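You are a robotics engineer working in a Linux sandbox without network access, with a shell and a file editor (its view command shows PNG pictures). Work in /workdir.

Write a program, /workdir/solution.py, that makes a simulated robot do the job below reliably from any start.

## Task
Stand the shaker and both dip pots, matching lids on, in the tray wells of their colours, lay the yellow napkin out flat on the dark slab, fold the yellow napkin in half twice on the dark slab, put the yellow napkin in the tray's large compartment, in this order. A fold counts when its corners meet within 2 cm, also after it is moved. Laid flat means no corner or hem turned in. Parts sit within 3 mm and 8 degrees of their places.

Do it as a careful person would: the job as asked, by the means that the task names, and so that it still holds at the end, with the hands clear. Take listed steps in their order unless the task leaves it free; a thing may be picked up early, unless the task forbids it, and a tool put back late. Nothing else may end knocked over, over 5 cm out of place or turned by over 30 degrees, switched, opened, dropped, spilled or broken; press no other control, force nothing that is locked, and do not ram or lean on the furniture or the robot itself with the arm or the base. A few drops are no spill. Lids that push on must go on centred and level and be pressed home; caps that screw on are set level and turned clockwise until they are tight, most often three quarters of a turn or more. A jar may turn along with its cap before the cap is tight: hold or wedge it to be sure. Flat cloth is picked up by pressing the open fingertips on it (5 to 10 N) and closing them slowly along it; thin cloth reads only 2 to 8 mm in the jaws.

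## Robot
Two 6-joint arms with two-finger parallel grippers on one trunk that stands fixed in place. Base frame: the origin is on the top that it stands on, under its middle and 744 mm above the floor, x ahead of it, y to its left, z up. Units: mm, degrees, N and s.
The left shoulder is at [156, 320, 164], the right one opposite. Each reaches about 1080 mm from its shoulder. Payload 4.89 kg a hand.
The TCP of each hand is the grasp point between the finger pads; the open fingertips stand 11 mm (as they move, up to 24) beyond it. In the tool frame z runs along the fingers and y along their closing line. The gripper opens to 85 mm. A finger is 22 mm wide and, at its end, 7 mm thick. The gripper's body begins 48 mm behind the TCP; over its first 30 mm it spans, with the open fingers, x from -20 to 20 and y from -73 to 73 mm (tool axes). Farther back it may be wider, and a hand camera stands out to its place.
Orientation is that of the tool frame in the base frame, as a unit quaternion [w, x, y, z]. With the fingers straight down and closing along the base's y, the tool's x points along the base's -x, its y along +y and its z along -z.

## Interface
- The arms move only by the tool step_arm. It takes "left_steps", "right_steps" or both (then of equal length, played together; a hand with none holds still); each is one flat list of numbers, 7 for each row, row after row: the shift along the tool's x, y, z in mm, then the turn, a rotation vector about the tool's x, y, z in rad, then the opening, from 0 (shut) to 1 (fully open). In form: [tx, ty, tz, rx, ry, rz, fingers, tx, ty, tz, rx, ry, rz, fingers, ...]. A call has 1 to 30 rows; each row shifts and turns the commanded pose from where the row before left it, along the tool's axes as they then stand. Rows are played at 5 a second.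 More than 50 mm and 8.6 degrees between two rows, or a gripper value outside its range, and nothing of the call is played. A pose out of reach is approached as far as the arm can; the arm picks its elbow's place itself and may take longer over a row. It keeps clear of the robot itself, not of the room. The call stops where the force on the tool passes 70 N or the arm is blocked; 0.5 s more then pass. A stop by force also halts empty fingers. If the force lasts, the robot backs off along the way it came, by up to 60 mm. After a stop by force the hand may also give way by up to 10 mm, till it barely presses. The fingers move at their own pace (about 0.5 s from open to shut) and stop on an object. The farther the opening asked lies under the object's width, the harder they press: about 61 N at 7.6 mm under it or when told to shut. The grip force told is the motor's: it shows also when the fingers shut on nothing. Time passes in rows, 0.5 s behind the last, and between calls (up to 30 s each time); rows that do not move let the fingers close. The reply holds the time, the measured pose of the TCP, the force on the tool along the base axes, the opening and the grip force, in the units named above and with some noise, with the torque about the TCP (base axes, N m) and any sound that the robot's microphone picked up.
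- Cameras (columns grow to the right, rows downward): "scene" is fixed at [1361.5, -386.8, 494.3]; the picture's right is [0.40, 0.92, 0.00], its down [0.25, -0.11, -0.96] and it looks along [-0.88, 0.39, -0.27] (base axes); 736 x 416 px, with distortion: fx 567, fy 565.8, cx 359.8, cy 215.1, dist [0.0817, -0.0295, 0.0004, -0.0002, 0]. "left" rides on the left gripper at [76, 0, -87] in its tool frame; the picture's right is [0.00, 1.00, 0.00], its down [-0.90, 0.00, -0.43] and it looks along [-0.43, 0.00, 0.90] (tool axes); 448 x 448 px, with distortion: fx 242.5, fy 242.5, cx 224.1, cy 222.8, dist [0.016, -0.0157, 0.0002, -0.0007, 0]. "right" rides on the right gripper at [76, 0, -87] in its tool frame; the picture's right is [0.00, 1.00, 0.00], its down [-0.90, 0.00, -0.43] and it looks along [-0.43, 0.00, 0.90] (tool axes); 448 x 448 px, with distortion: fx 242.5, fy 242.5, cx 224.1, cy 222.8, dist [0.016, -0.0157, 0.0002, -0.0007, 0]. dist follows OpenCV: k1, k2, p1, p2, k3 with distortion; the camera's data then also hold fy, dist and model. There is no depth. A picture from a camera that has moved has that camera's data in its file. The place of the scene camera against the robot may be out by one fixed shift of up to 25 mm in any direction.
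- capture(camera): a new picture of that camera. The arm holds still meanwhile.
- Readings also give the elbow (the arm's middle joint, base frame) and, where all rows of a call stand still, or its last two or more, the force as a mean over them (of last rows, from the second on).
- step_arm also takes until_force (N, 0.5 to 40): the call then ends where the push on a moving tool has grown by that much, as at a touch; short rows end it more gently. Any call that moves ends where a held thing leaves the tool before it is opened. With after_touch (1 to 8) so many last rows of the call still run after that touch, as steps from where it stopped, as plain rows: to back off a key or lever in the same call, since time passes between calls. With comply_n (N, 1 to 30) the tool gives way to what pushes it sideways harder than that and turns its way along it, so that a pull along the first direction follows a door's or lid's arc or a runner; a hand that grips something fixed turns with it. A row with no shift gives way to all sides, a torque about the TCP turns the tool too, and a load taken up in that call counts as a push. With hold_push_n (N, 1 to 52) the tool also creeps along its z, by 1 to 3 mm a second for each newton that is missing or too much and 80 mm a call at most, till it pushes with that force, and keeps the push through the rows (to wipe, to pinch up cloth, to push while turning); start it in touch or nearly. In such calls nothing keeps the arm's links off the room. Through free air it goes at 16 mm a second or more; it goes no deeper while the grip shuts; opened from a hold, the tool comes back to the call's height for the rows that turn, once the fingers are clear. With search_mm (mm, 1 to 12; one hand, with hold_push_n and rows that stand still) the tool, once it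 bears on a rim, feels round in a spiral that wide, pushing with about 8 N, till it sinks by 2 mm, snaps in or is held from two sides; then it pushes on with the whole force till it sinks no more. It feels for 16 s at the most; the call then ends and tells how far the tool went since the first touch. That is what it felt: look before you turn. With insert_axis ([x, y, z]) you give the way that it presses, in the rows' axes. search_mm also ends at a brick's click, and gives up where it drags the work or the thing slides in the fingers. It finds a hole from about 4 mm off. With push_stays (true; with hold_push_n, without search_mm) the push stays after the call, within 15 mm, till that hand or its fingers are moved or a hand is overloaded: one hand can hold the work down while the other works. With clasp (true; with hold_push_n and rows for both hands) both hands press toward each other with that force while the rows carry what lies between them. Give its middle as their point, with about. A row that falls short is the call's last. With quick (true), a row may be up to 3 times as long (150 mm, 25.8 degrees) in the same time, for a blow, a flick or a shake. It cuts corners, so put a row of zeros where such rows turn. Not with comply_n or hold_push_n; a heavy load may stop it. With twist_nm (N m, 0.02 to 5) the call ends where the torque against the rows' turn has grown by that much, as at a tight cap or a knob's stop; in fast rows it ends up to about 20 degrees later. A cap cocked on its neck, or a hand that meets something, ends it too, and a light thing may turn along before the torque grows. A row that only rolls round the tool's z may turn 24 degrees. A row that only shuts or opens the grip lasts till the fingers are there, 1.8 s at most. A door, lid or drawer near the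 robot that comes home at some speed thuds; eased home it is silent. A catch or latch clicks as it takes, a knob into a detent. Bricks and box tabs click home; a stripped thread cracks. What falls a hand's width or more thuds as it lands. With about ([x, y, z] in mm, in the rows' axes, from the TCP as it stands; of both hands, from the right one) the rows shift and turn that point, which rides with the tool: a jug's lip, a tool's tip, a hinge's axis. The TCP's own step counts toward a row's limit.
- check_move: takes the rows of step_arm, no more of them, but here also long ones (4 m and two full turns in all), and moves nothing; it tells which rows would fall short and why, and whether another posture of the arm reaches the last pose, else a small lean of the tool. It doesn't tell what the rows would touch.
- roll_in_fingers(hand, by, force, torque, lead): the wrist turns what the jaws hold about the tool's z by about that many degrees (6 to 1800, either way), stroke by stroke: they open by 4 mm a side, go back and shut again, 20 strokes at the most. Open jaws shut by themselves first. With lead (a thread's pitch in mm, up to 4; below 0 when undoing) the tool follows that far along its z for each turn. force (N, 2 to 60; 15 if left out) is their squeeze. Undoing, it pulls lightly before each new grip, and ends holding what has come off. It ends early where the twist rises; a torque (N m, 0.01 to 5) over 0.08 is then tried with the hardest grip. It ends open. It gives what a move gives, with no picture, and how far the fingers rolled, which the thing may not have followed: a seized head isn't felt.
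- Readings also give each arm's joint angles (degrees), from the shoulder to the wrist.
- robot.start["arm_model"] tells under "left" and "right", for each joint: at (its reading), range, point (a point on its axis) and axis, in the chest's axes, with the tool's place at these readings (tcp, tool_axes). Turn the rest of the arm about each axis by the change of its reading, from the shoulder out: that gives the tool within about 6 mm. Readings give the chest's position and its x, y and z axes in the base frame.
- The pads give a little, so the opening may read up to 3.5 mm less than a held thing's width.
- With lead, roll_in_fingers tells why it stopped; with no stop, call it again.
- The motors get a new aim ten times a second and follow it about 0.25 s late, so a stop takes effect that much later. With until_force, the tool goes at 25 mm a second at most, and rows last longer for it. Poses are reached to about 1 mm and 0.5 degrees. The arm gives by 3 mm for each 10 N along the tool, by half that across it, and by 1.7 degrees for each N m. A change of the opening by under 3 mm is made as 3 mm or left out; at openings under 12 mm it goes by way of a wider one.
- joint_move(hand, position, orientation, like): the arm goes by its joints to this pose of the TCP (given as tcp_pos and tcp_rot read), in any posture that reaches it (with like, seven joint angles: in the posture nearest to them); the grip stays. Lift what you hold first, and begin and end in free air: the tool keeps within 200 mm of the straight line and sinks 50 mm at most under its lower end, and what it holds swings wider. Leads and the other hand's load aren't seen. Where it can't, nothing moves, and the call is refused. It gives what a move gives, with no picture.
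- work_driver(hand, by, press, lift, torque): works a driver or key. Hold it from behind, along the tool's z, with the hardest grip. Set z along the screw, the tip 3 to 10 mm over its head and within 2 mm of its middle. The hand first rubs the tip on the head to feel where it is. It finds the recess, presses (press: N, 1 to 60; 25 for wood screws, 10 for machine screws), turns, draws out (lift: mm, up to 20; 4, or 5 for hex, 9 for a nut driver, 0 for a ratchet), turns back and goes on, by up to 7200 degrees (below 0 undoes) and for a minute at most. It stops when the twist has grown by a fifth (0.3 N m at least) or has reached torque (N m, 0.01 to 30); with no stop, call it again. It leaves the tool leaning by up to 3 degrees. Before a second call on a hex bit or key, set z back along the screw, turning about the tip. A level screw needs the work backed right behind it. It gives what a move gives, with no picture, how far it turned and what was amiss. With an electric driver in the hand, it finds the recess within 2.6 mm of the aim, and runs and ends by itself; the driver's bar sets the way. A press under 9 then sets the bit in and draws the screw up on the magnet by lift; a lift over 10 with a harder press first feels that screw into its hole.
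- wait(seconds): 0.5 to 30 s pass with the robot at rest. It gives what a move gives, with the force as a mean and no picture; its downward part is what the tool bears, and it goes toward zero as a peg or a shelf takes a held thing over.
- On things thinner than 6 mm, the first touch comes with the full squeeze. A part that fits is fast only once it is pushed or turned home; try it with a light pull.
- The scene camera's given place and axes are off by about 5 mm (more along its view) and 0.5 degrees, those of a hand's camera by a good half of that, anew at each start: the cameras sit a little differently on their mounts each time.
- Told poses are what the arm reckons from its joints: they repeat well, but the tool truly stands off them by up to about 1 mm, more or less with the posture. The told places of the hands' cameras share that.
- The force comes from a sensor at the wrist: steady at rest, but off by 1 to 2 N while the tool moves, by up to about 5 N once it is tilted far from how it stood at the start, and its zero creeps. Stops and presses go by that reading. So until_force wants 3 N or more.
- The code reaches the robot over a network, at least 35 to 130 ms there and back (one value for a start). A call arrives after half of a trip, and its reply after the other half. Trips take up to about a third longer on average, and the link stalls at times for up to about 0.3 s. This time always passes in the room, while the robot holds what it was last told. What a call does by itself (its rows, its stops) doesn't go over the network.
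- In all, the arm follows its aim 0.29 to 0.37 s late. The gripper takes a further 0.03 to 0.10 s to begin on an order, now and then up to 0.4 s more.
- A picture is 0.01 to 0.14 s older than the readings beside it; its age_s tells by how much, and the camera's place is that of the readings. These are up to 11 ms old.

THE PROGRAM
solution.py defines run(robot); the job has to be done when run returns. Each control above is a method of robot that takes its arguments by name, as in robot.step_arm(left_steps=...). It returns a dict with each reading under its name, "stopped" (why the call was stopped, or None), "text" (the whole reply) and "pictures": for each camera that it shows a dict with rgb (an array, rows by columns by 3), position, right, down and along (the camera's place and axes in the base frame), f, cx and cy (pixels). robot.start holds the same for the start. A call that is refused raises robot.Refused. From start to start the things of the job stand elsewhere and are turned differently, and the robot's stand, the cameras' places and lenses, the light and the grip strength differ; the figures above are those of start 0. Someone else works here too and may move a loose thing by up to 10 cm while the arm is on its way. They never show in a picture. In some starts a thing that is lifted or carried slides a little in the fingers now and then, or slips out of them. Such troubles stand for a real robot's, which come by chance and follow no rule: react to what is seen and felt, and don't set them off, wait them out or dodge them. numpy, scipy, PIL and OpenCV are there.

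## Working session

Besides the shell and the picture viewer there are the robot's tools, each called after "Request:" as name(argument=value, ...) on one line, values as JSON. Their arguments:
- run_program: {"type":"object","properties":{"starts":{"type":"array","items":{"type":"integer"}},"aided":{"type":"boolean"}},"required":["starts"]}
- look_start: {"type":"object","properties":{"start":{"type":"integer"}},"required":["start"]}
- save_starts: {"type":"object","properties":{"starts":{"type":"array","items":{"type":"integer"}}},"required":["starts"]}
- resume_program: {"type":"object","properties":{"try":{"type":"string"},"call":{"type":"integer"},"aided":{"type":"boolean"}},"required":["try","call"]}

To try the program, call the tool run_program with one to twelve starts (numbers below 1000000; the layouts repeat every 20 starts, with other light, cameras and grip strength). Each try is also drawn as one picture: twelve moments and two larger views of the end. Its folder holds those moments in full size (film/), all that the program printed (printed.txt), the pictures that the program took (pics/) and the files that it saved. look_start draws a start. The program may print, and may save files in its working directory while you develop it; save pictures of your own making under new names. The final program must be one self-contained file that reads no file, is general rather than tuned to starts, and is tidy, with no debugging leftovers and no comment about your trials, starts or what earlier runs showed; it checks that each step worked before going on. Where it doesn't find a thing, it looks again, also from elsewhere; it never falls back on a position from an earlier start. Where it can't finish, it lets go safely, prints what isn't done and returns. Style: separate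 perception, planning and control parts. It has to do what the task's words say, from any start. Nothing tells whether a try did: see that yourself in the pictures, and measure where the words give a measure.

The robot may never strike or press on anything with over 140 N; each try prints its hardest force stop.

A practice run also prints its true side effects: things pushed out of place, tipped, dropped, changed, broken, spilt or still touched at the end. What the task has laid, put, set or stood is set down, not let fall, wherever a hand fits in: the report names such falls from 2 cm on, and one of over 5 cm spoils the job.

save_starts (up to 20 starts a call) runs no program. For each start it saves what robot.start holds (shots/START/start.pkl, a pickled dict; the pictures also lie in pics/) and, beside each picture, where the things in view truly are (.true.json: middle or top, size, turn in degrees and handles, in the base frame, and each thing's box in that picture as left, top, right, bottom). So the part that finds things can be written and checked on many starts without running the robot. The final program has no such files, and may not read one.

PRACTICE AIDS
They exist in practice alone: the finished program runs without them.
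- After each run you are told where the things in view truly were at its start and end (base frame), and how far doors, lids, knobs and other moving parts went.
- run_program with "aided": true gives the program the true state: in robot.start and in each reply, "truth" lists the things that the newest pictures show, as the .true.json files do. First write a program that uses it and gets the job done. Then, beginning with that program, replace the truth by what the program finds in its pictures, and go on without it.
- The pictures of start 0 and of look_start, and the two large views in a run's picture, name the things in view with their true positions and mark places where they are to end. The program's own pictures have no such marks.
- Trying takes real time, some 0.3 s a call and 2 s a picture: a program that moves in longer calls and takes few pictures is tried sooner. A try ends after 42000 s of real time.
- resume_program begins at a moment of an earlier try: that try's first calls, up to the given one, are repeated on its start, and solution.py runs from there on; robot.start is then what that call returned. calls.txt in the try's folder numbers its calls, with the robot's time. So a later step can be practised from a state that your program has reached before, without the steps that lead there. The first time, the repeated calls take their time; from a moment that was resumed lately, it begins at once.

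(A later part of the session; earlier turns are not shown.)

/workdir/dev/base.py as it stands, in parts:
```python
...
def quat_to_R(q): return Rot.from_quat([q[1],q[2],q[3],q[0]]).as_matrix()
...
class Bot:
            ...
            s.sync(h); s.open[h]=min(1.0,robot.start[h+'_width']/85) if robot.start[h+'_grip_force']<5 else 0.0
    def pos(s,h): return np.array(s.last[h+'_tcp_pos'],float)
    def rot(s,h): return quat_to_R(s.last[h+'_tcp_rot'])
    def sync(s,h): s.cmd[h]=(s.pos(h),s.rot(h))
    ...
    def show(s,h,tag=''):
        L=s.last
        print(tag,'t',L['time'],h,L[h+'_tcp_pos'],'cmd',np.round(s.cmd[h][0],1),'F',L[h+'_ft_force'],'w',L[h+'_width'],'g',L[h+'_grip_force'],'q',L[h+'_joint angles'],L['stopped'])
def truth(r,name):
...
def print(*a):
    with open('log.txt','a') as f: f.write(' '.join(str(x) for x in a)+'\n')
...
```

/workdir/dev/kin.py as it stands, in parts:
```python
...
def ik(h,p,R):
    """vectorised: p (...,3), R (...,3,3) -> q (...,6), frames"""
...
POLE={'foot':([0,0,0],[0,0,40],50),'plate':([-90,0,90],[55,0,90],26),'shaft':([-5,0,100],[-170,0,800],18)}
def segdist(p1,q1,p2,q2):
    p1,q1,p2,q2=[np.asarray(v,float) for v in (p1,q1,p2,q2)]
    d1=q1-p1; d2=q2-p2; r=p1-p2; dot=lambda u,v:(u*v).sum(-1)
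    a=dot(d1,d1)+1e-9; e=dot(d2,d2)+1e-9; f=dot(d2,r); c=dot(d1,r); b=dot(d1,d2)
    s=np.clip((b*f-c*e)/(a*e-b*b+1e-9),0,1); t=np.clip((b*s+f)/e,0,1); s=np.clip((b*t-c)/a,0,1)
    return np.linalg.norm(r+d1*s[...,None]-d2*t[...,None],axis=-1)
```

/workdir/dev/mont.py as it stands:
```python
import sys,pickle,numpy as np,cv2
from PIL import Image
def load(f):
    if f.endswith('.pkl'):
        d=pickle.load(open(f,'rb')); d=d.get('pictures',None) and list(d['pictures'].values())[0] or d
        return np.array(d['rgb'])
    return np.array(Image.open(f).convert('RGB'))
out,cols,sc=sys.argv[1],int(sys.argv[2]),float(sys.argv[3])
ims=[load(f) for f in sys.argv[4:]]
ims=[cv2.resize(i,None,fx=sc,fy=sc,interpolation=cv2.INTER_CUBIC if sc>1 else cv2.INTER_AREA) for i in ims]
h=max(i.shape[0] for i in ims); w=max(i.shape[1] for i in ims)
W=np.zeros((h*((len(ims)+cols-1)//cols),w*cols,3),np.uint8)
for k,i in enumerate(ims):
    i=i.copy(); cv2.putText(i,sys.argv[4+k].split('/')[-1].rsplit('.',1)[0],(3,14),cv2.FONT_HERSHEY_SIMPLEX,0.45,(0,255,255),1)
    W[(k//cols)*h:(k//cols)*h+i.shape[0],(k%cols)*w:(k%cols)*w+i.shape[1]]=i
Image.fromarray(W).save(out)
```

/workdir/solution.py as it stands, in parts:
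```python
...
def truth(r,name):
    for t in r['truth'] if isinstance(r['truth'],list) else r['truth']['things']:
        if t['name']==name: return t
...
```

```bash
cd /workdir && ls runs/006_start229 && python3 dev/mont.py /tmp/m.png 3 0.8 runs/006_start229/t0.png runs/006_start229/t1.png runs/006_start229/p1.pkl runs/006_start229/s0.pkl runs/006_start229/s1.pkl runs/006_start229/s2.pkl && cat runs/006_start229/printed.txt | cut -c1-250 | head -30
```

```text
calls.txt
film
film.png
p0.pkl
p1.pkl
pics
printed.txt
s0.pkl
s1.pkl
s2.pkl
solution.py
t0.png
t1.png
   napkin [[328.0, 116.0, -9.0], [461.0, 162.0, -9.0], [391.0, 68.0, -7.0], [277.0, -161.0, -8.0]] top 16.0 open 0.43
yaws 6.680621200652553 -35.431186238601754
STOP stopped in row 5 (right hand): the force on the tool changed by as much as was asked; the commanded pose now lies on the row's line, as far along as the tool got
pinch t 31.8 right [362.2, 55.1, 16.2] cmd [362.3  55.3  15. ] F [0.2, 0.7, 3.4] w 1.5 g 88.7 q [43.8, 25.4, 0.0, 112.2, 137.7, 90.1, 79.3] None
up t 32.7 right [362.3, 54.7, 23.5] cmd [362.3  55.3  24. ] F [-0.3, 0.0, 0.0] w 1.5 g 89.0 q [43.8, 24.7, 0.0, 111.9, 136.5, 90.2, 79.3] None
STOP stopped in row 5 (left hand): the force on the tool changed by as much as was asked; the commanded pose now lies on the row's line, as far along as the tool got
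pinch t 66.1 left [449.1, 134.0, 16.1] cmd [448.2 133.3  14.6] F [-1.1, -0.4, 6.3] w 2.0 g 26.6 q [20.1, 17.3, 0.0, 125.2, 142.2, 89.7, -153.4] None
up t 67.0 left [448.6, 134.2, 23.1] cmd [448.2 133.3  23.6] F [-0.1, -0.7, 0.2] w 2.0 g 27.0 q [20.1, 16.4, 0.0, 125.0, 141.0, 89.8, -153.4] None
 t 74.0 left [314.5, 161.4, 390.0] cmd [313. 160. 390.] F [0.6, -0.4, -0.4] w 2.0 g 27.3 q [23.6, -20.5, 0.0, 100.2, 79.7, 89.7, -66.7] None
 t 74.0 right [312.0, -101.7, 390.9] cmd [ 313. -102.  390.] F [-0.2, 0.0, -0.2] w 1.5 g 88.7 q [32.5, -14.1, 0.0, 95.8, 81.5, 90.2, 122.4] None
   napkin [[314.0, 182.0, 76.0], [301.0, 165.0, 359.0], [311.0, -122.0, 366.0], [335.0, -117.0, 92.0]] top 378.0 open 0.12
 t 84.8 left [493.5, 160.0, 16.9] cmd [493. 160.  18.] F [-0.9, -0.4, 0.7] w 2.0 g 27.3 q [15.4, 19.5, 0.0, 121.7, 141.1, 89.7, -74.8] None
 t 84.8 right [493.0, -102.4, 18.5] cmd [ 493. -102.   18.] F [-0.6, 0.0, 0.4] w 1.5 g 88.4 q [21.9, 22.6, 0.0, 116.3, 138.8, 90.2, 111.9] None
   napkin [[219.0, 190.0, -9.0], [497.0, 167.0, 16.0], [487.0, -123.0, -4.0], [250.0, -109.0, -9.0]] top 20.0 open 0.82
210.09604501724243
```

View /tmp/m.png

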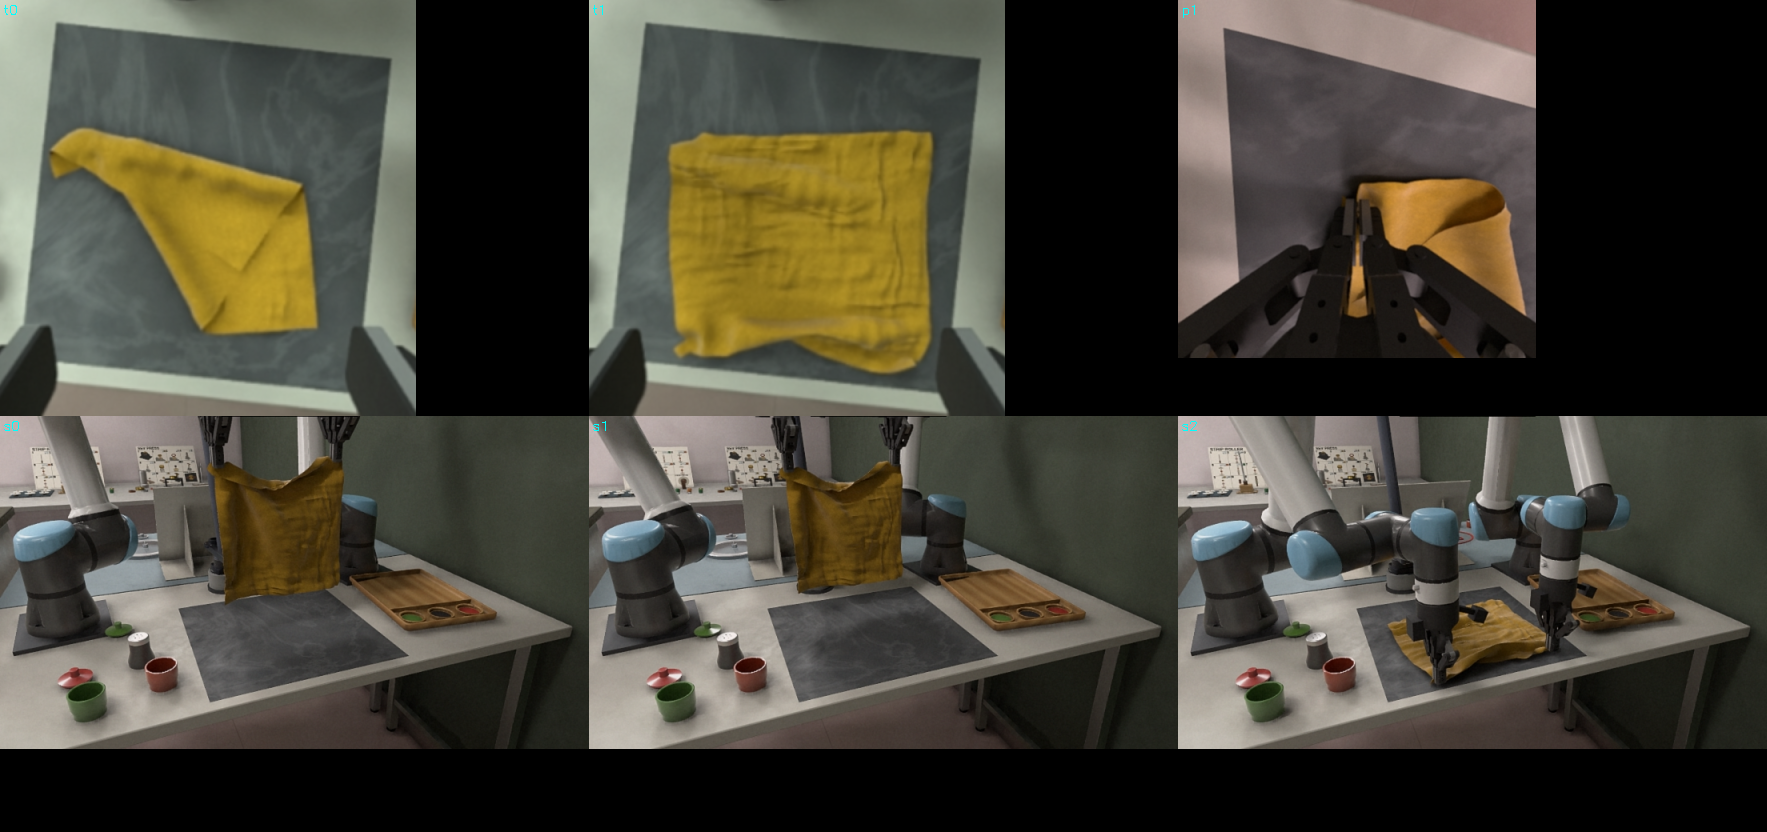

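```bash
cd /workdir && cat > /tmp/a.py <<'E'
import pickle,re,collections,numpy as np,sys
sys.path.insert(0,'dev'); from kin import *
for s in (9,29,49,69):
    D=pickle.load(open(f'runs/009_start{s}/cm.pkl','rb'))
    c=collections.Counter()
    for d in D:
        t=d[5]
        for m in re.findall(r'row (\d): ([^;]*);',t): c[(m[0],re.sub(r'[-\d.]+','#',m[1]))]+=1
        if 'every row' in t: c['ok']+=1
    print(s,c)
print([d[5] for d in D if 'short' in d[5]][:3])
D=pickle.load(open(f'runs/009_start9/cm.pkl','rb'));print([d[5] for d in D if 'short' in d[5]][:3])
import pickle
from base import quat_to_R
for i in range(3):
    d=pickle.load(open(f'shots/{i}/start.pkl','rb'))
    for h in('left','right'):
        q,ok,_=ik(h,d[h+'_tcp_pos'],quat_to_R(d[h+'_tcp_rot'])); print(np.round(q,1),d[h+'_joint angles'])
E
python3 /tmp/a.py
```

```text
9 Counter({('3', "the arm would meet the robot's body"): 298, 'ok': 122, ('2', "the arm would meet the robot's body"): 47, ('2', 'joint # at its end (# is at the shoulder)'): 13, ('3', 'joint # at its end (# is at the shoulder)'): 13, ('3', 'the arm would meet the other arm'): 4, ('2', 'the arm would meet the other arm'): 3})
29 Counter({('3', "the arm would meet the robot's body"): 278, 'ok': 129, ('2', "the arm would meet the robot's body"): 50, ('3', 'joint # at its end (# is at the shoulder)'): 22, ('2', 'joint # at its end (# is at the shoulder)'): 13, ('3', 'the arm would meet the other arm'): 4, ('2', 'the arm would meet the other arm'): 2, ('2', "the arm can't take that pose from this posture"): 2})
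49 Counter({('3', 'the arm would meet the other arm'): 305, 'ok': 144, ('2', 'the arm would meet the other arm'): 37, ('2', 'joint # at its end (# is at the shoulder)'): 12, ('3', 'joint # at its end (# is at the shoulder)'): 1, ('1', "the arm would meet the robot's body"): 1})
69 Counter({('3', 'the arm would meet the other arm'): 264, 'ok': 195, ('2', 'the arm would meet the other arm'): 32, ('2', 'joint # at its end (# is at the shoulder)'): 5, ('3', 'joint # at its end (# is at the shoulder)'): 4})
['left hand would fall short: row 3 (row 3: the arm would meet the other arm; short by 48.0 mm and 0.0 degrees; no clear posture reaches the last pose from here; it does with the tool turned by [-3.0, -14.0, 4.0] degrees about the base axes)', 'left hand would fall short: row 2, 3 (row 2: the arm would meet the other arm; short by 91.0 mm and 0.0 degrees; no clear posture reaches the last pose from here)', 'left hand would fall short: row 3 (row 3: the arm would meet the other arm; short by 30.0 mm and 0.0 degrees; no clear posture reaches the last pose from here; it does with the tool turned by [-9.0, 12.0, 2.0] degrees about the base axes)']
["right hand would fall short: row 3 (row 3: the arm would meet the robot's body; short by 4.0 mm and 0.0 degrees; no clear posture reaches the last pose from here; it does with the tool turned by [-13.0, 5.0, -6.0] degrees about the base axes)", "right hand would fall short: row 3 (row 3: the arm would meet the robot's body; short by 126.0 mm and 0.0 degrees; no clear posture reaches the last pose from here; it does with the tool turned by [2.0, 27.0, 12.0] degrees about the base axes)", "right hand would fall short: row 3 (row 3: the arm would meet the robot's body; short by 90.0 mm and 0.0 degrees; no clear posture reaches the last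 pose from here; it does with the tool turned by [-21.0, 21.0, 2.0] degrees about the base axes)"]
[-43.8 -16.2 115.   98.8  90.  -43.8] [-43.8, -16.2, 0.0, 114.9, 98.7, 90.0, -43.8]
[ 0.4 14.6 84.5 99.2 90.   0.4] [0.4, 14.6, 0.0, 84.5, 99.2, 90.0, 0.4]
[-30.7  -9.  107.2  98.1  90.  -30.7] [-30.7, -9.0, 0.0, 107.2, 98.1, 90.0, -30.7]
[33.6 13.4 83.8 97.1 89.9 33.6] [33.6, 13.4, 0.0, 83.8, 97.1, 90.0, 33.6]
[-27.4   2.2  93.6  95.8  90.  -27.4] [-27.4, 2.2, 0.0, 93.7, 95.9, 90.0, -27.4]
[30.1  8.7 82.3 91.  90.  30.1] [30.1, 8.8, 0.0, 82.3, 91.1, 90.0, 30.1]
```

```bash
cd /workdir && cat > /tmp/a.py <<'E'
import pickle,re,collections,numpy as np,sys
sys.path.insert(0,'dev'); from kin import *
HAND=['w1','w2','w3','body','links','tips','cam','box']
def clear(h,p,R,op,oR):
    q,ok,c=ik(h,p,R); o='left' if h=='right' else 'right'; _,_,co=ik(o,op,oR); out={}
    for k in HAND+['fore','upper','elbow']:
        for k2,v in POLE.items(): out[k,k2]=segdist(c[k][0],c[k][1],v[0],v[1])-c[k][2]-v[2]
        for k2,v in co.items(): out[k,'o_'+k2]=segdist(c[k][0],c[k][1],v[0],v[1])-c[k][2]-v[2]
    for k in HAND:
        for k2 in('base','shoulder','upper')+(('fore',) if k in('cam','box','tips','links','body') else ()):
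            v=c[k2]; out[k,k2]=segdist(c[k][0],c[k][1],v[0],v[1])-c[k][2]-v[2]
    return q,out
B=collections.defaultdict(list); F=collections.defaultdict(list)
for s in (9,29,49,69):
    for h,p0,mid,t,R,txt,op,oR in pickle.load(open(f'runs/009_start{s}/cm.pkl','rb')):
        m=re.search(r'short: row 3 \(row 3: the arm would meet ([^;]*); short by ([\d.]+) mm and ([\d.]+)',txt)
        if m:
            p=t+float(m[2])*(mid-t)/np.linalg.norm(mid-t); q,o=clear(h,p,R,op,oR); k=min(o,key=o.get); B[k].append(float(o[k]))
        elif 'every' in txt:
            q,o=clear(h,t,R,op,oR); k=min(o,key=o.get); F[k].append(float(o[k]))
for k in sorted(B,key=lambda k:-len(B[k])): print(k,len(B[k]),np.round(np.percentile(B[k],[0,10,50,90,100])),'free min',np.round(min(F[k])) if F[k] else None)
E
python3 /tmp/a.py
```

```text
('cam', 'shoulder') 109 [-4.  8. 15. 25. 36.] free min 11.0
('links', 'shoulder') 107 [10. 19. 30. 34. 37.] free min 17.0
('w2', 'o_w2') 84 [-12.  -9.  -4.   3.  16.] free min -6.0
('w1', 'base') 82 [36. 37. 37. 39. 42.] free min 39.0
('cam', 'o_w3') 64 [-60. -38. -10.  -7.   7.] free min -48.0
('tips', 'shoulder') 61 [10. 16. 25. 31. 33.] free min 13.0
('cam', 'o_body') 47 [-63. -44. -33. -14.  -3.] free min -51.0
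('links', 'o_body') 46 [-61. -50. -26. -11.   1.] free min -54.0
('links', 'o_box') 45 [-44. -35. -15.   3.  13.] free min -40.0
('w2', 'o_w3') 42 [-8. -4.  4. 12. 22.] free min -3.0
('elbow', 'shaft') 38 [ 1.  5. 14. 21. 25.] free min 14.0
('cam', 'shaft') 32 [-10.  -9.  -4.   0.   2.] free min -1.0
('w3', 'o_w2') 28 [-9. -8. -3.  1.  3.] free min None
('tips', 'plate') 25 [-39. -30. -12.  -2.   4.] free min -17.0
('links', 'o_links') 21 [-40. -40. -17.  -9.  -8.] free min -43.0
('tips', 'shaft') 20 [-9. -5.  6. 10. 13.] free min 20.0
('cam', 'o_box') 19 [-39. -34. -18.  -9.  -8.] free min -34.0
('links', 'shaft') 18 [ 2.  3.  8. 12. 17.] free min 17.0
('box', 'o_body') 17 [-53. -46. -32. -16.  -3.] free min -56.0
('box', 'shoulder') 16 [-6.  5. 16. 20. 33.] free min 12.0
('w2', 'shaft') 16 [-2.  0.  3.  5.  7.] free min -0.0
('links', 'plate') 14 [-30. -27. -13.  -2.   1.] free min -11.0
('tips', 'o_links') 14 [-36. -34. -24.  -7.  -3.] free min -30.0
('links', 'o_w3') 13 [-8. -7.  0.  3.  9.] free min None
('box', 'o_w3') 13 [-48. -34. -20. -14.  -8.] free min 14.0
('body', 'o_box') 12 [-50. -49. -30. -13.  -9.] free min -62.0
('cam', 'o_w2') 12 [-14. -13. -12.  -6.  -5.] free min None
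('tips', 'o_box') 10 [-37. -30. -19. -12.  -3.] free min 29.0
('w3', 'o_w3') 9 [1. 3. 5. 6. 7.] free min None
('w3', 'shaft') 8 [ 2.  3.  7.  9. 10.] free min 25.0
('body', 'o_links') 8 [-62. -56. -37. -17. -11.] free min -57.0
('links', 'o_cam') 8 [-42. -39. -28. -12. -10.] free min -40.0
('tips', 'o_body') 7 [-44. -40. -25.  -8.   1.] free min -30.0
('body', 'o_body') 7 [-57. -56. -48. -41. -39.] free min -54.0
('w2', 'upper') 6 [36. 36. 39. 40. 40.] free min 54.0
('box', 'o_w2') 6 [-23. -23. -22. -10.  -6.] free min None
('box', 'o_box') 6 [-33. -32. -22. -13. -12.] free min -28.0
('body', 'o_cam') 6 [-60. -55. -39. -30. -28.] free min -63.0
('box', 'shaft') 5 [-19. -17.   0.   3.   3.] free min -18.0
('cam', 'plate') 5 [-28. -22.  -9.  -3.   1.] free min -9.0
('cam', 'o_cam') 5 [-35. -34. -29. -18. -17.] free min -24.0
('tips', 'base') 4 [24. 24. 31. 42. 44.] free min 48.0
('w3', 'o_upper') 4 [2. 2. 3. 4. 4.] free min None
('links', 'o_w2') 4 [-7. -6. -2. -0.  0.] free min None
('tips', 'foot') 3 [-11.  -8.   5.   6.   7.] free min 3.0
('links', 'base') 3 [26. 26. 27. 29. 30.] free min None
('cam', 'o_links') 3 [-39. -34. -18. -12. -10.] free min -10.0
('w3', 'o_cam') 3 [-48. -42. -18.  -7.  -4.] free min None
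('tips', 'o_cam') 3 [-26. -25. -17. -12. -11.] free min -3.0
('box', 'plate') 2 [-45. -42. -33. -23. -21.] free min -23.0
('w2', 'shoulder') 2 [40. 40. 41. 43. 43.] free min None
('tips', 'o_w3') 2 [-12. -10.  -5.   1.   2.] free min None
('fore', 'o_w2') 2 [-5. -3.  5. 12. 14.] free min None
('w2', 'o_upper') 1 [21. 21. 21. 21. 21.] free min 26.0
('body', 'plate') 1 [-13. -13. -13. -13. -13.] free min -18.0
('cam', 'o_upper') 1 [41. 41. 41. 41. 41.] free min 98.0
('cam', 'base') 1 [17. 17. 17. 17. 17.] free min 53.0
('body', 'o_w2') 1 [-8. -8. -8. -8. -8.] free min None
('w2', 'o_box') 1 [8. 8. 8. 8. 8.] free min None
('box', 'o_cam') 1 [-32. -32. -32. -32. -32.] free min -41.0
```

```bash
mkdir -p /workdir/src && cd /workdir/src && cat > 00_head.py <<'E'
"""Set a tasting tray: shaker and lidded dip pots into their wells, then the napkin, laid flat and folded twice.

Units are mm, degrees and N; places are in the robot's base frame. The parts of this file:
geometry, perception (pictures -> places), planning (places -> poses and paths),
control (paths -> robot calls) and the job itself.
"""
import itertools
from collections import namedtuple

import cv2
import numpy as np
from scipy import ndimage, optimize
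from scipy.spatial.transform import Rotation

HANDS = ("left", "right")
OTHER = {"left": "right", "right": "left"}
UP = np.array([0.0, 0.0, 1.0])
FULL_OPENING = 85.0


class Trouble(Exception):
    """A step did not work out."""


# ======================================================================================
# Geometry
# ======================================================================================

Pose = namedtuple("Pose", "pos rot")


def unit(v):
    v = np.asarray(v, float)
    return v / (np.linalg.norm(v, axis=-1, keepdims=True) + 1e-12)


def dot(a, b):
    return (a * b).sum(-1)


def span(a, b):
    """Level distance between two places."""
    return float(np.hypot(a[0] - b[0], a[1] - b[1]))


def at_height(xy, z):
    return np.array([xy[0], xy[1], z], float)


def heading(degrees):
    return np.array([np.cos(np.radians(degrees)), np.sin(np.radians(degrees))])


def bearing(v):
    return float(np.degrees(np.arctan2(v[1], v[0])))


def left_of(v):
    return np.array([-v[1], v[0]])


def wrap(degrees, period=360.0):
    return (degrees + period / 2) % period - period / 2


def turn(axis, degrees):
    return Rotation.from_rotvec(np.radians(degrees) * unit(axis)).as_matrix()


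def angle_between(rot_a, rot_b):
    return float(np.degrees(Rotation.from_matrix(rot_a.T @ rot_b).magnitude()))


def tool_rot(yaw=0.0, tilt=0.0):
    """Fingers down, closing across the heading `yaw`; `tilt` leans the hand toward that heading."""
    return turn(UP, yaw) @ np.diag([-1.0, 1.0, -1.0]) @ turn([0, 1, 0], tilt)


def leaned(rot, toward, degrees):
    """The orientation `rot` with the back of the hand leaned toward a level direction."""
    return turn([-toward[1], toward[0], 0.0], degrees) @ rot


def between(a, b, t):
    swing = Rotation.from_matrix(a.rot.T @ b.rot).as_rotvec()
    return Pose(a.pos + (b.pos - a.pos) * t, a.rot @ Rotation.from_rotvec(swing * t).as_matrix())


def shifted(pose, by):
    return Pose(pose.pos + np.asarray(by, float), pose.rot)


def segment_distance(a0, a1, b0, b1):
    """Shortest distance between two line segments; works on arrays of them."""
    da, db, r = a1 - a0, b1 - b0, a0 - b0
    aa, bb, ab = dot(da, da) + 1e-9, dot(db, db) + 1e-9, dot(da, db)
    ar, br = dot(da, r), dot(db, r)
    s = np.clip((ab * br - ar * bb) / (aa * bb - ab * ab + 1e-9), 0, 1)
    t = np.clip((ab * s + br) / bb, 0, 1)
    s = np.clip((ab * t - ar) / aa, 0, 1)
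    return np.linalg.norm(r + da * s[..., None] - db * t[..., None], axis=-1)


def tip_reach(opening):
    """How far the fingertips stand beyond the TCP at an opening."""
    return float(np.interp(opening, [0, 12, 30, 43.3, 55.4, 68.5, 85.3], [23.7, 23.9, 23.3, 22, 19.7, 16.3, 10.5]))


E
cat > 30_kin.py <<'E'
# ======================================================================================
# Planning: the arms
# ======================================================================================

SHOULDER = np.array([60.0, -420.0, 164.0])  # of the right arm; the left arm is its mirror image
MIRROR = {"right": np.array([1.0, 1.0, 1.0]), "left": np.array([1.0, -1.0, 1.0])}
UPPER_ARM, FOREARM, WRIST_DROP, WRIST_SIDE, ARM_SIDE, HAND_LENGTH = 425.0, 392.0, 100.0, 127.0, 134.0, 242.0
JOINT_RANGE = np.array([[-170, 170], [-95, 112], [2, 164], [-66, 273], [-170, 170], [-175, 175]], float)
TRUNK = [((0, 0, 0), (0, 0, 40), 50), ((-90, 0, 90), (55, 0, 90), 26), ((-5, 0, 100), (-170, 0, 800), 18)]


def arm_joints(hand, pose):
    """Joint angles for poses of the TCP (elbow up); NaN where out of reach."""
    mirror = MIRROR[hand]
    x_tool, z_tool = pose.rot[..., 0] * mirror, pose.rot[..., 2] * mirror
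    wrist = pose.pos * mirror - HAND_LENGTH * z_tool - SHOULDER
    with np.errstate(invalid="ignore", divide="ignore"):
        q1 = np.arctan2(wrist[..., 1], wrist[..., 0]) - np.arcsin(ARM_SIDE / np.hypot(wrist[..., 0], wrist[..., 1]))
        out = np.stack([np.cos(q1), np.sin(q1), 0 * q1], -1)
        side = np.cross(UP, out)
        drop = unit(np.cross(z_tool, side))
        fore_end = wrist - WRIST_DROP * drop
        r, z = dot(fore_end, out), fore_end[..., 2]
        q3 = np.arccos((r * r + z * z - UPPER_ARM ** 2 - FOREARM ** 2) / (2 * UPPER_ARM * FOREARM))
    q2 = np.arctan2(r, z) - np.arctan2(FOREARM * np.sin(q3), UPPER_ARM + FOREARM * np.cos(q3))
    q4 = q2 + q3 + np.pi - (np.arctan2(dot(drop, out), drop[..., 2]) + np.pi / 2) % (2 * np.pi)
    q5 = np.arccos(np.clip(dot(z_tool, side), -1, 1))
    q6 = np.arctan2(dot(x_tool, np.cross(drop, z_tool)), -dot(x_tool, drop))
    return np.degrees(np.stack([wrap(q1, 2 * np.pi), q2, q3, q4, q5, q6], -1))


def arm_shape(hand, joints, opening=FULL_OPENING):
    """The TCP's pose and the arm's links as capsules (end, end, radius) for sets of joint angles."""
    q1, q2, q3, q4, q5, q6 = np.moveaxis(np.radians(joints), -1, 0)[..., None]
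    out = np.concatenate([np.cos(q1), np.sin(q1), 0 * q1], -1)
    side = np.cross(UP, out)
    upper, fore, drop = (np.sin(a) * out + np.cos(a) * UP for a in (q2, q2 + q3, q2 + q3 + np.pi / 2 - q4))
    z_tool = np.cos(q5) * side + np.sin(q5) * np.cross(side, drop)
    x_tool = np.sin(q6) * np.cross(drop, z_tool) - np.cos(q6) * drop
    y_tool = np.cross(z_tool, x_tool)
    shoulder = SHOULDER + 0 * out
    elbow = shoulder + UPPER_ARM * upper
    fore_end = elbow + FOREARM * fore + (ARM_SIDE - WRIST_SIDE) * side
    wrist = fore_end + WRIST_DROP * drop + WRIST_SIDE * side
    tcp = wrist + HAND_LENGTH * z_tool
    knuckles, tips = (28 + 0.28 * opening) * y_tool, opening / 2 * y_tool
    camera, box = tcp + 76 * x_tool - 95 * z_tool, tcp - 55 * x_tool - 95 * z_tool
    links = {
        "base": (shoulder - 164 * UP, shoulder + 20 * UP, 60),
        "shoulder": (shoulder + 38 * side, shoulder + 158 * side, 60),
        "upper arm": (shoulder + 138 * side, shoulder + 138 * side + 400 * upper, 50),
        "elbow": (elbow + 27 * side, elbow + 147 * side, 55),
        "forearm": (elbow + 7 * side, fore_end, 38),
        "wrist 1": (fore_end - 20 * side, fore_end + 120 * side, 40),
        "wrist 2": (wrist - 110 * drop, wrist + 10 * drop, 40),
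        "wrist 3": (wrist - 20 * z_tool, tcp - 142 * z_tool, 40),
        "palm": (tcp - 142 * z_tool, tcp - 110 * z_tool, 38),
        "camera": (camera, camera, 28),
        "box": (box, box, 25),
        "knuckles": (tcp - 55 * z_tool - knuckles, tcp - 55 * z_tool + knuckles, 22),
        "fingers": (tcp - tips, tcp + tips, 14),
    }
    mirror = MIRROR[hand]
    x_tool, z_tool = x_tool * mirror, z_tool * mirror
    pose = Pose(tcp * mirror, np.stack([x_tool, np.cross(z_tool, x_tool), z_tool], -1))
    return pose, {name: (a * mirror, b * mirror, radius) for name, (a, b, radius) in links.items()}


def gap(links, obstacles):
    """Smallest gap between any of the links and any of the obstacles, all of them capsules."""
    return np.min([segment_distance(a0, a1, np.asarray(b0, float), np.asarray(b1, float)) - ra - rb
                   for a0, a1, ra in links for b0, b1, rb in obstacles], axis=0)


def arm_room(hand, joints, opening=FULL_OPENING, other_links=None):
    """How much room (mm) postures leave to the robot itself and the joints' ends; below 0 they can't be taken."""
    links = list(arm_shape(hand, np.nan_to_num(joints), opening)[1].values())
    room = [gap(links[5:8], links[:3]) - 38, gap(links[8:], links[:3]) - 24, gap(links[2:], TRUNK) - 14,
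            4 * np.minimum(joints - JOINT_RANGE[:, 0], JOINT_RANGE[:, 1] - joints).min(-1) - 12,
            4 * (joints[..., 2] - 16), 4 * (65 - abs(joints[..., 4] - 90))]
    if other_links is not None:
        others = list(other_links.values())
        room += [gap(links[2:8], others) - 15, gap(links[8:], others[:8]) - 15, gap(links[8:], others[8:]) - 4]
    return np.nan_to_num(np.min(room, axis=0), nan=-999.0)


def stack(poses):
    return Pose(np.array([p.pos for p in poses]), np.array([p.rot for p in poses]))


E
cat > 50_control.py <<'E'
# ======================================================================================
# Control
# ======================================================================================

class Arms:
    """Turns poses in the base frame into the robot's relative steps, and keeps its latest readings."""

    MAX_ROWS = 30

    def __init__(self, robot):
        self.robot = robot
        self.readings = robot.start
        self.aim = {hand: self.pose(hand) for hand in HANDS}
        self.opening = {hand: 0.0 if self.readings[hand + "_grip_force"] > 5 else min(self.width(hand), FULL_OPENING)
                        for hand in HANDS}

    def pose(self, hand):
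        w, x, y, z = self.readings[hand + "_tcp_rot"]
        return Pose(np.array(self.readings[hand + "_tcp_pos"], float), Rotation.from_quat([x, y, z, w]).as_matrix())

    def width(self, hand):
        return float(self.readings[hand + "_width"])

    def force(self, hand):
        return np.array(self.readings[hand + "_ft_force"], float)

    def joints(self, hand):
        return np.delete(np.array(self.readings[hand + "_joint angles"], float), 2)

    def links(self, hand):
        return arm_shape(hand, self.joints(hand), self.width(hand))[1]

    def wait(self, seconds=0.5):
        self.readings = self.robot.wait(seconds=seconds)

    def picture(self, camera):
        return self.robot.capture(camera=camera)["pictures"][camera]

    def _rows(self, hand, path):
        rows, last = [], self.aim[hand]
        for pose, opening in path:
            rows += [*(last.rot.T @ (pose.pos - last.pos)), *Rotation.from_matrix(last.rot.T @ pose.rot).as_rotvec(),
                     np.clip(opening / FULL_OPENING, 0, 1)]
            last = pose
        return [float(value) for value in rows]

    def can_follow(self, hand, poses):
        """Asks the robot whether straight moves through these poses are in reach."""
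        rows = self._rows(hand, [(pose, self.opening[hand]) for pose in poses])
        try:
            return "fall short" not in self.robot.check_move(**{hand + "_steps": rows})["text"]
        except self.robot.Refused:
            return False

    def _rebase(self, hand):
        """Takes the aim from the measured pose, allowing for how far the arm gives under load."""
        pose, force = self.pose(hand), self.force(hand)
        along = pose.rot[:, 2]
        self.aim[hand] = shifted(pose, -0.15 * (force + dot(force, along) * along))

    def play(self, paths, **options):
        """Plays one (pose, opening) a row for each hand. Returns why it stopped early, or None."""
        for first in range(0, len(next(iter(paths.values()))), self.MAX_ROWS):
            parts = {hand: path[first:first + self.MAX_ROWS] for hand, path in paths.items()}
            steps = {hand + "_steps": self._rows(hand, part) for hand, part in parts.items()}
            self.readings = self.robot.step_arm(**steps, **options)
            stopped = self.readings["stopped"]
            for hand, part in parts.items():
                self.aim[hand], self.opening[hand] = part[-1]
            if not stopped and not options and self._astray(parts):
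                self.wait()
                stopped = "fell short" if self._astray(parts) else None
            if stopped or options:
                for hand in parts:
                    self._rebase(hand)
            if stopped:
                return stopped
        return None

    def _astray(self, hands):
        return any(np.linalg.norm(self.pose(hand).pos - self.aim[hand].pos) > 4 + 0.4 * np.linalg.norm(self.force(hand))
                   or angle_between(self.pose(hand).rot, self.aim[hand].rot) > 3 for hand in hands)

    def glide(self, *stations, step=45.0, **options):
        """Straight moves through stations, each {hand: pose} or {hand: (pose, opening)}, at `step` mm a row."""
        now = {hand: (self.aim[hand], self.opening[hand]) for station in stations for hand in station}
        paths = {hand: [] for hand in now}
        for station in stations:
            goal = {**now, **{hand: (to, now[hand][1]) if isinstance(to, Pose) else to for hand, to in station.items()}}
            rows = int(np.ceil(max(max(np.linalg.norm(goal[hand][0].pos - now[hand][0].pos) / step,
                                       angle_between(goal[hand][0].rot, now[hand][0].rot) / 8.0, 1) for hand in now)))
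            for hand in now:
                paths[hand] += [(between(now[hand][0], goal[hand][0], k / rows), goal[hand][1])
                                for k in range(1, rows + 1)]
            now = goal
        return self.play(paths, **options)

    def move(self, *stations, step=45.0):
        """Like glide, but a stop is trouble."""
        stopped = self.glide(*stations, step=step)
        if stopped:
            raise Trouble("a move stopped: " + stopped)

    def grip(self, openings):
        return self.play({hand: [(self.aim[hand], opening)] * 2 for hand, opening in openings.items()})

    def touch(self, hand, depth, force=3.0, step=3.0):
        """Goes straight down till the tool meets something. Returns whether it did."""
        return bool(self.glide({hand: shifted(self.aim[hand], -depth * UP)}, step=step, until_force=force))


E
cd .. && cat > /tmp/a.py <<'E'
exec(open('src/00_head.py').read()); exec(open('src/30_kin.py').read())
import pickle,time
for i in range(2):
    d=pickle.load(open(f'shots/{i}/start.pkl','rb'))
    for h in HANDS:
        w,x,y,z=d[h+'_tcp_rot']; P=Pose(np.array(d[h+'_tcp_pos']),Rotation.from_quat([x,y,z,w]).as_matrix()@turn([1,2,3],25))
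        q=arm_joints(h,P); P2,l=arm_shape(h,q); print(q.round(1),np.abs(P2.pos-P.pos).max(),np.abs(P2.rot-P.rot).max(),arm_room(h,q))
import re
for s in (9,29,49,69):
    D=pickle.load(open(f'runs/009_start{s}/cm.pkl','rb')); h=D[0][0]
    P=stack([Pose(d[3],d[4]) for d in D]); o=arm_shape(OTHER[h],arm_joints(OTHER[h],Pose(D[0][6],D[0][7])))[1]
    t=time.time(); r=arm_room(h,arm_joints(h,P),85,o); ok=np.array(['every' in d[5] for d in D]); r3=np.array(['short: row 3' in d[5] for d in D])
    print(s,time.time()-t,'ok&r<0',(ok&(r<0)).sum(),'ok&r>0',(ok&(r>0)).sum(),'bad&r>0',(r3&(r>0)).sum(),np.sort(r[r3])[-6:].round())
E
python3 /tmp/a.py
```

```text
[-40.   -6.9 105.4  84.8  95.9 -59.5] 7.480593922082335e-11 2.220446049250313e-16 222.34620197342252
[ 1.9 23.5 70.  79.2 93.7 22.5] 9.708855941426009e-11 2.7755575615628914e-16 199.08559056717002
[-28.9  -0.1  96.5  81.9  93.2 -48.7] 8.475353752146475e-11 1.1102230246251565e-16 226.46508610482323
[32.  21.3 70.9 77.8 86.  51.6] 8.247980076703243e-11 6.661338147750939e-16 204.08159798462685
9 0.02076864242553711 ok&r<0 27 ok&r>0 95 bad&r>0 9 [ 4.  4.  5.  8. 19. 48.]
29 0.02075362205505371 ok&r<0 23 ok&r>0 106 bad&r>0 8 [ 6.  7.  7. 16. 20. 23.]
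49 0.02014923095703125 ok&r<0 113 ok&r>0 31 bad&r>0 1 [-15. -14. -14. -13.  -4.   6.]
69 0.0204160213470459 ok&r<0 145 ok&r>0 50 bad&r>0 1 [-11. -10.  -9.  -7.  -3.   9.]
```

```bash
cd /workdir && cat > dev/harness.py <<'E'

# ---------------- dev harness ----------------
import os, pickle, time, traceback, builtins
def print(*a):
    with open('log.txt','a') as f: f.write(' '.join(str(x) for x in a)+'\n')
def startno(): return int(os.getcwd().split('start')[-1].split('_')[0]) if 'start' in os.getcwd() else 0
def runno(): return int(os.path.basename(os.getcwd()).split('_')[0])
def things(r):
    t=r.get('truth') or []
    return {x['name']:x for x in (t if isinstance(t,list) else t['things'])}
class Proxy:
    def __init__(s,r):
        s._r=r; s.start=r.start; s.Refused=r.Refused; s.n=0; s.truth=things(r.start); s.npic=0; s.hands=HANDS
    def __getattr__(s,name):
        f=getattr(s._r,name)
        def call(**kw):
            r=f(**kw); s.n+=1
            if name=='check_move':
                if 'every row' not in r['text']: print('   check',r['text'][:200])
                return r
            s.truth.update(things(r)); s.fresh=things(r)
            if name=='capture':
                s.npic+=1
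                pickle.dump({'pic':r['pictures'][kw['camera']],'truth':things(r),'cam':kw['camera'],'read':{k:v for k,v in r.items() if k not in('pictures','truth','text')}},open('cap%03d.pk'%s.npic,'wb'))
                print('  #%d cap%03d %s'%(s.n,s.npic,kw['camera']))
            else:
                hs=[h for h in HANDS if h+'_steps' in kw] or HANDS
                print('  #%d t%.1f'%(s.n,r['time']),name[:4],*['%s %s F%s w%.1f g%.0f'%(h[0].upper(),r[h+'_tcp_pos'],r[h+'_ft_force'],r[h+'_width'],r[h+'_grip_force']) for h in hs],(r['stopped'] or '')[:110], r.get('sound') or '')
            return r
        return call
def save(n,im): cv2.imwrite(n+'.png',im[...,::-1])
def run(robot):
    t0=time.time()
    try: main(Proxy(robot))
    except Exception:
        print(traceback.format_exc()); builtins.print('EXC',traceback.format_exc()[-300:])
    print('real',round(time.time()-t0))
E
cat > dev/cl.py <<'E'
# cloth experiment helpers
def project(pic,P):
    d=np.asarray(P,float)-pic['position']
    z=d@pic['along']; x=d@pic['right']/z; y=d@pic['down']/z
    k1,k2,p1,p2,k3=pic['dist']; r2=np.minimum(x*x+y*y,2.2); g=1+k1*r2+k2*r2*r2
    u=x*g+2*p1*x*y+p2*(r2+2*x*x); v=y*g+p1*(r2+2*y*y)+2*p2*x*y
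    return np.stack([np.where(z>1,u*pic['f']+pic['cx'],-1e4),np.where(z>1,v*pic['fy']+pic['cy'],-1e4)],-1)
def ortho(pic,c,z,half=240,res=1.0):
    a=np.arange(-half,half,res)
    X,Y=np.meshgrid(c[0]+a,c[1]+a,indexing='ij')
    uv=project(pic,np.stack([X,Y,np.full_like(X,z)],-1)).astype(np.float32)
    return cv2.remap(np.asarray(pic['rgb']),uv[...,0],uv[...,1],cv2.INTER_LINEAR)
class X:
    def __init__(s,robot,S=None):
        s.r=robot; s.a=Arms(robot)
        t=robot.truth.get('dark slab'); s.S=np.array(t['top'] if S is None else S,float); s.z=s.S[2]
    def park(s,h): return Pose(np.array([420,400*(1 if h=='left' else -1),300.]),tool_rot(0))
    def top(s,name):
        a=s.a
        a.move({h:shifted(a.aim[h],[0,0,max(0,120-a.aim[h].pos[2])]) for h in HANDS})
        a.move({'left':(s.park('left'),85),'right':(Pose(np.array([s.S[0]+60,s.S[1],380]),tool_rot(0,20)),85)})
        pic=a.picture('right'); im=ortho(pic,s.S,s.z); t=s.r.truth['yellow napkin']; C=np.array(t['own_corners'])
        s.im=im.copy()
        for c in C: cv2.circle(im,(int(c[1]-s.S[1]+240),int(c[0]-s.S[0]+240)),3,(255,0,0),1)
        save(name,im); print(name,C.tolist(),'top',t['top_z'],'open',t['lies_open'],{k:v for k,v in t.items() if k not in('name','centre','corners','own_corners','top_z','lies_open','box')})
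        return C[:,:2]
    def mask(s):
        im=cv2.GaussianBlur(s.im,(0,0),1).astype(float); y=((im[...,0]+im[...,1])/2-im[...,2])/(im.sum(-1)/3+10)
        lab,n=ndimage.label(y>0.45); return ndimage.binary_fill_holes(lab==1+np.argmax(np.bincount(lab[80:-80,80:-80].ravel())[1:]))
    def contour(s):
        c=max(cv2.findContours(s.mask().astype(np.uint8),cv2.RETR_EXTERNAL,cv2.CHAIN_APPROX_NONE)[0],key=len)[:,0,::-1]
        return c+s.S[:2]-240.
    def at(s,xy,up,rot): return Pose(at_height(xy,s.z+24+up),rot)
    def pinch(s,G,w0=38,press=2.0,tag=''):
        a=s.a
        a.move({h:(s.at(xy,60,R),w0) for h,(xy,R) in G.items()},{h:s.at(xy,8,R) for h,(xy,R) in G.items()},step=40)
        Z={}
        for h in G:
            a.touch(h,16); Z[h]=a.pose(h).pos[2]
        P={h:Pose(at_height(xy,Z[h]-press),R) for h,(xy,R) in G.items()}
        a.play({h:[(P[h],w0)]*2+[(shifted(P[h],[0,0,tip_reach(0)-tip_reach(w0)]),0)]*2 for h in G})
        a.move({h:shifted(P[h],[0,0,10]) for h in G})
        print('pinch',tag,[(h,a.width(h),a.readings[h+'_grip_force'],round(Z[h]-s.z,1)) for h in G])
        return Z
    def yaws(s,h,stations,other=None):
        """best of the two hand turns for a list of (xy, up, yaw)"""
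        best=[]
        for flip in(0,180):
            q=arm_joints(h,stack([s.at(xy,up,tool_rot(y+flip)) for xy,up,y in stations]))
            best.append((arm_room(h,q,38).min()-1000*(abs(np.diff(q[:,5])).max()>170)-0.2*abs(q[0,5]),flip))
        return max(best)[1]
    def turn_to(s,G):
        """joint-space transit"""
        a=s.a; Q={h:(a.joints(h),arm_joints(h,P)) for h,P in G.items()}
        n=int(max(abs(q1-q0).max() for q0,q1 in Q.values())/3.5)+2
        paths={}
        for h,(q0,q1) in Q.items():
            P=arm_shape(h,np.linspace(q0,q1,n+1)[1:])[0]; paths[h]=[Pose(p,r) for p,r in zip(*P)]
        idx=list(range(1,n,2))+[n-1]
        a.move(*[{h:paths[h][i] for h in G} for i in idx],step=49)
def refpts(C):
    a=np.array([353+276j,160-44j]); q=C[[1,3],0]+1j*C[[1,3],1]; r=(q[1]-q[0])/(a[1]-a[0]); r/=abs(r)
    f=lambda z:(lambda w:np.array([w.real,w.imag]))(q[0]+r*(z-a[0]))
    return f(179+260j),f(365+160j)
def lay(x,pos,rot,d,travel,hang,end_up=3,shallow=70):
    """pos: end xy per hand; d: direction of travel"""
    a=x.a
    st=lambda back,up:{h:x.at(pos[h]-d*back,up,rot[h]) for h in pos}
    a.move(st(travel,hang+25),step=25); a.wait(1)
    a.move(st(travel-25,hang+2),st(travel-25-shallow,hang-25),st(25,20),st(0,end_up),step=16)
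def flatten1(x,side=320):
    a=x.a; C=x.top('t0'); F2,F0=refpts(C); S=x.S[:2]
    u=unit(F2-C[1]); pl=C[1]+u*27+left_of(u)*13
    ur=unit(F2-C[2]); pr=C[2]+ur*29+left_of(ur)*15
    D=side-92
    yl=bearing(u)-90; yr=bearing(ur)-90; dl=wrap(270-bearing(u)); dr=wrap(90-bearing(ur))
    el=S+[-115,D/2]; er=S+[-115,-D/2]
    yl+=x.yaws('left',[(pl,0,yl),(S+[0,D/2],300,yl+dl),(el,0,yl+dl)]); yr+=x.yaws('right',[(pr,0,yr),(S+[0,-D/2],300,yr+dr),(er,0,yr+dr)])
    x.turn_to({'right':x.at(pr,120,tool_rot(yr))})
    x.pinch({'right':(pr,tool_rot(yr))},tag='c2')
    p2=pl+unit(pr-pl+[-40,-20])*205
    a.move({'right':x.at(pr,30,tool_rot(yr))},{'right':x.at(p2,50,tool_rot(yr))},step=25)
    x.turn_to({'left':x.at(pl,120,tool_rot(yl))})
    x.pinch({'left':(pl,tool_rot(yl))},tag='c1')
    a.move({'left':x.at(pl,150,tool_rot(yl)),'right':x.at(p2,150,tool_rot(yr))},step=30)
    R={'left':tool_rot(yl+dl),'right':tool_rot(yr+dr)}
    a.move({'left':x.at(S+[60,D/2],340,R['left']),'right':x.at(S+[60,-D/2],340,R['right'])},step=25)
    lay(x,{'left':el,'right':er},R,np.array([-1.,0]),330,side-20)
    release(x,{'left':el,'right':er},R)
def release(x,pos,R,press=0.5,w=38,out=21):
    a=x.a; v=unit(pos['left']-pos['right']); o={'left':v,'right':-v}
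    a.move({h:x.at(pos[h],1-press,R[h]) for h in pos})
    a.move({h:(x.at(pos[h]+o[h]*out/2,-press,R[h]),w) for h in pos},{h:x.at(pos[h]+o[h]*out,-press,R[h]) for h in pos},step=6)
    a.move({h:x.at(pos[h]+o[h]*out,40,R[h]) for h in pos},step=20)
def flatten2(x,C,**kw):
    a=x.a; S=x.S[:2]; cl,cr=C
    v=unit(cl-cr); d=-left_of(v); D=np.linalg.norm(cl-cr)-92
    pos={'left':cl-v*27-d*11,'right':cr+v*27-d*11}; y=bearing(d)
    end={'left':S+[150,D/2+1],'right':S+[150,-D/2-1]}
    Y={h:x.yaws(h,[(pos[h],0,y),(end[h]-[330,0],320,0),(end[h],0,0)]) for h in pos}
    x.turn_to({h:x.at(pos[h],120,tool_rot(y+Y[h])) for h in pos})
    for h,sg in(('left',-1),('right',1)):
        R=tool_rot(y+Y[h]); x.pinch({h:(pos[h],R)},tag='second'); pos[h]=pos[h]+v*sg*18
        a.move({h:x.at(pos[h],8,R)})
    R={h:tool_rot(Y[h]) for h in pos}
    a.move({h:x.at(end[h]-[200,0],250,R[h]) for h in pos},step=25)
    lay(x,end,R,np.array([1.,0]),330,300)
    release(x,end,R,**kw)
def fitquad(P):
    """rough: min area rect then edge lines"""
    box=cv2.boxPoints(cv2.minAreaRect(P.astype(np.float32))).astype(float); 
    if np.cross(np.append(box[1]-box[0],0),np.append(box[2]-box[1],0))[2]<0: box=box[::-1]
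    for it in range(3):
        L=[]
        for i in range(4):
            p,q=box[i],box[(i+1)%4]; u=unit(q-p); l=np.linalg.norm(q-p); t=(P-p)@u; n=(P-p)@left_of(u)
            sel=(t>0.08*l)&(t<0.92*l)&(abs(n)<[45,15,8][it])
            vx,vy,x0,y0=cv2.fitLine(P[sel].astype(np.float32),cv2.DIST_L1,0,.01,.01).ravel(); L.append((np.array([x0,y0]),np.array([vx,vy])))
        box=np.array([L[i][0]+L[i][1]*np.linalg.solve(np.c_[L[i][1],-L[i-1][1]],L[i-1][0]-L[i][0])[0] for i in range(4)])
    return box
E
cat > dev/e10.py <<'E'
def main(robot):
    x=X(robot); k=startno()//20
    flatten1(x); x.top('t1')
    Q=fitquad(x.contour()); far=Q[np.argsort(-Q[:,0])[:2]]; far=far[np.argsort(-far[:,1])]; print('quad',Q.round().tolist())
    flatten2(x,far,press=[0.5,1.5,-1][k%3]); x.top('t2')
E
cat > dev/mk.sh <<'E'
#!/bin/bash
# usage: dev/mk.sh files...   builds solution.py from src (control part) + harness + files
cd /workdir; cat src/00_head.py src/30_kin.py src/50_control.py dev/harness.py "$@" > solution.py; python3 -m py_compile solution.py
E
chmod +x dev/mk.sh; dev/mk.sh dev/cl.py dev/e10.py
```

```text
(no output)
```

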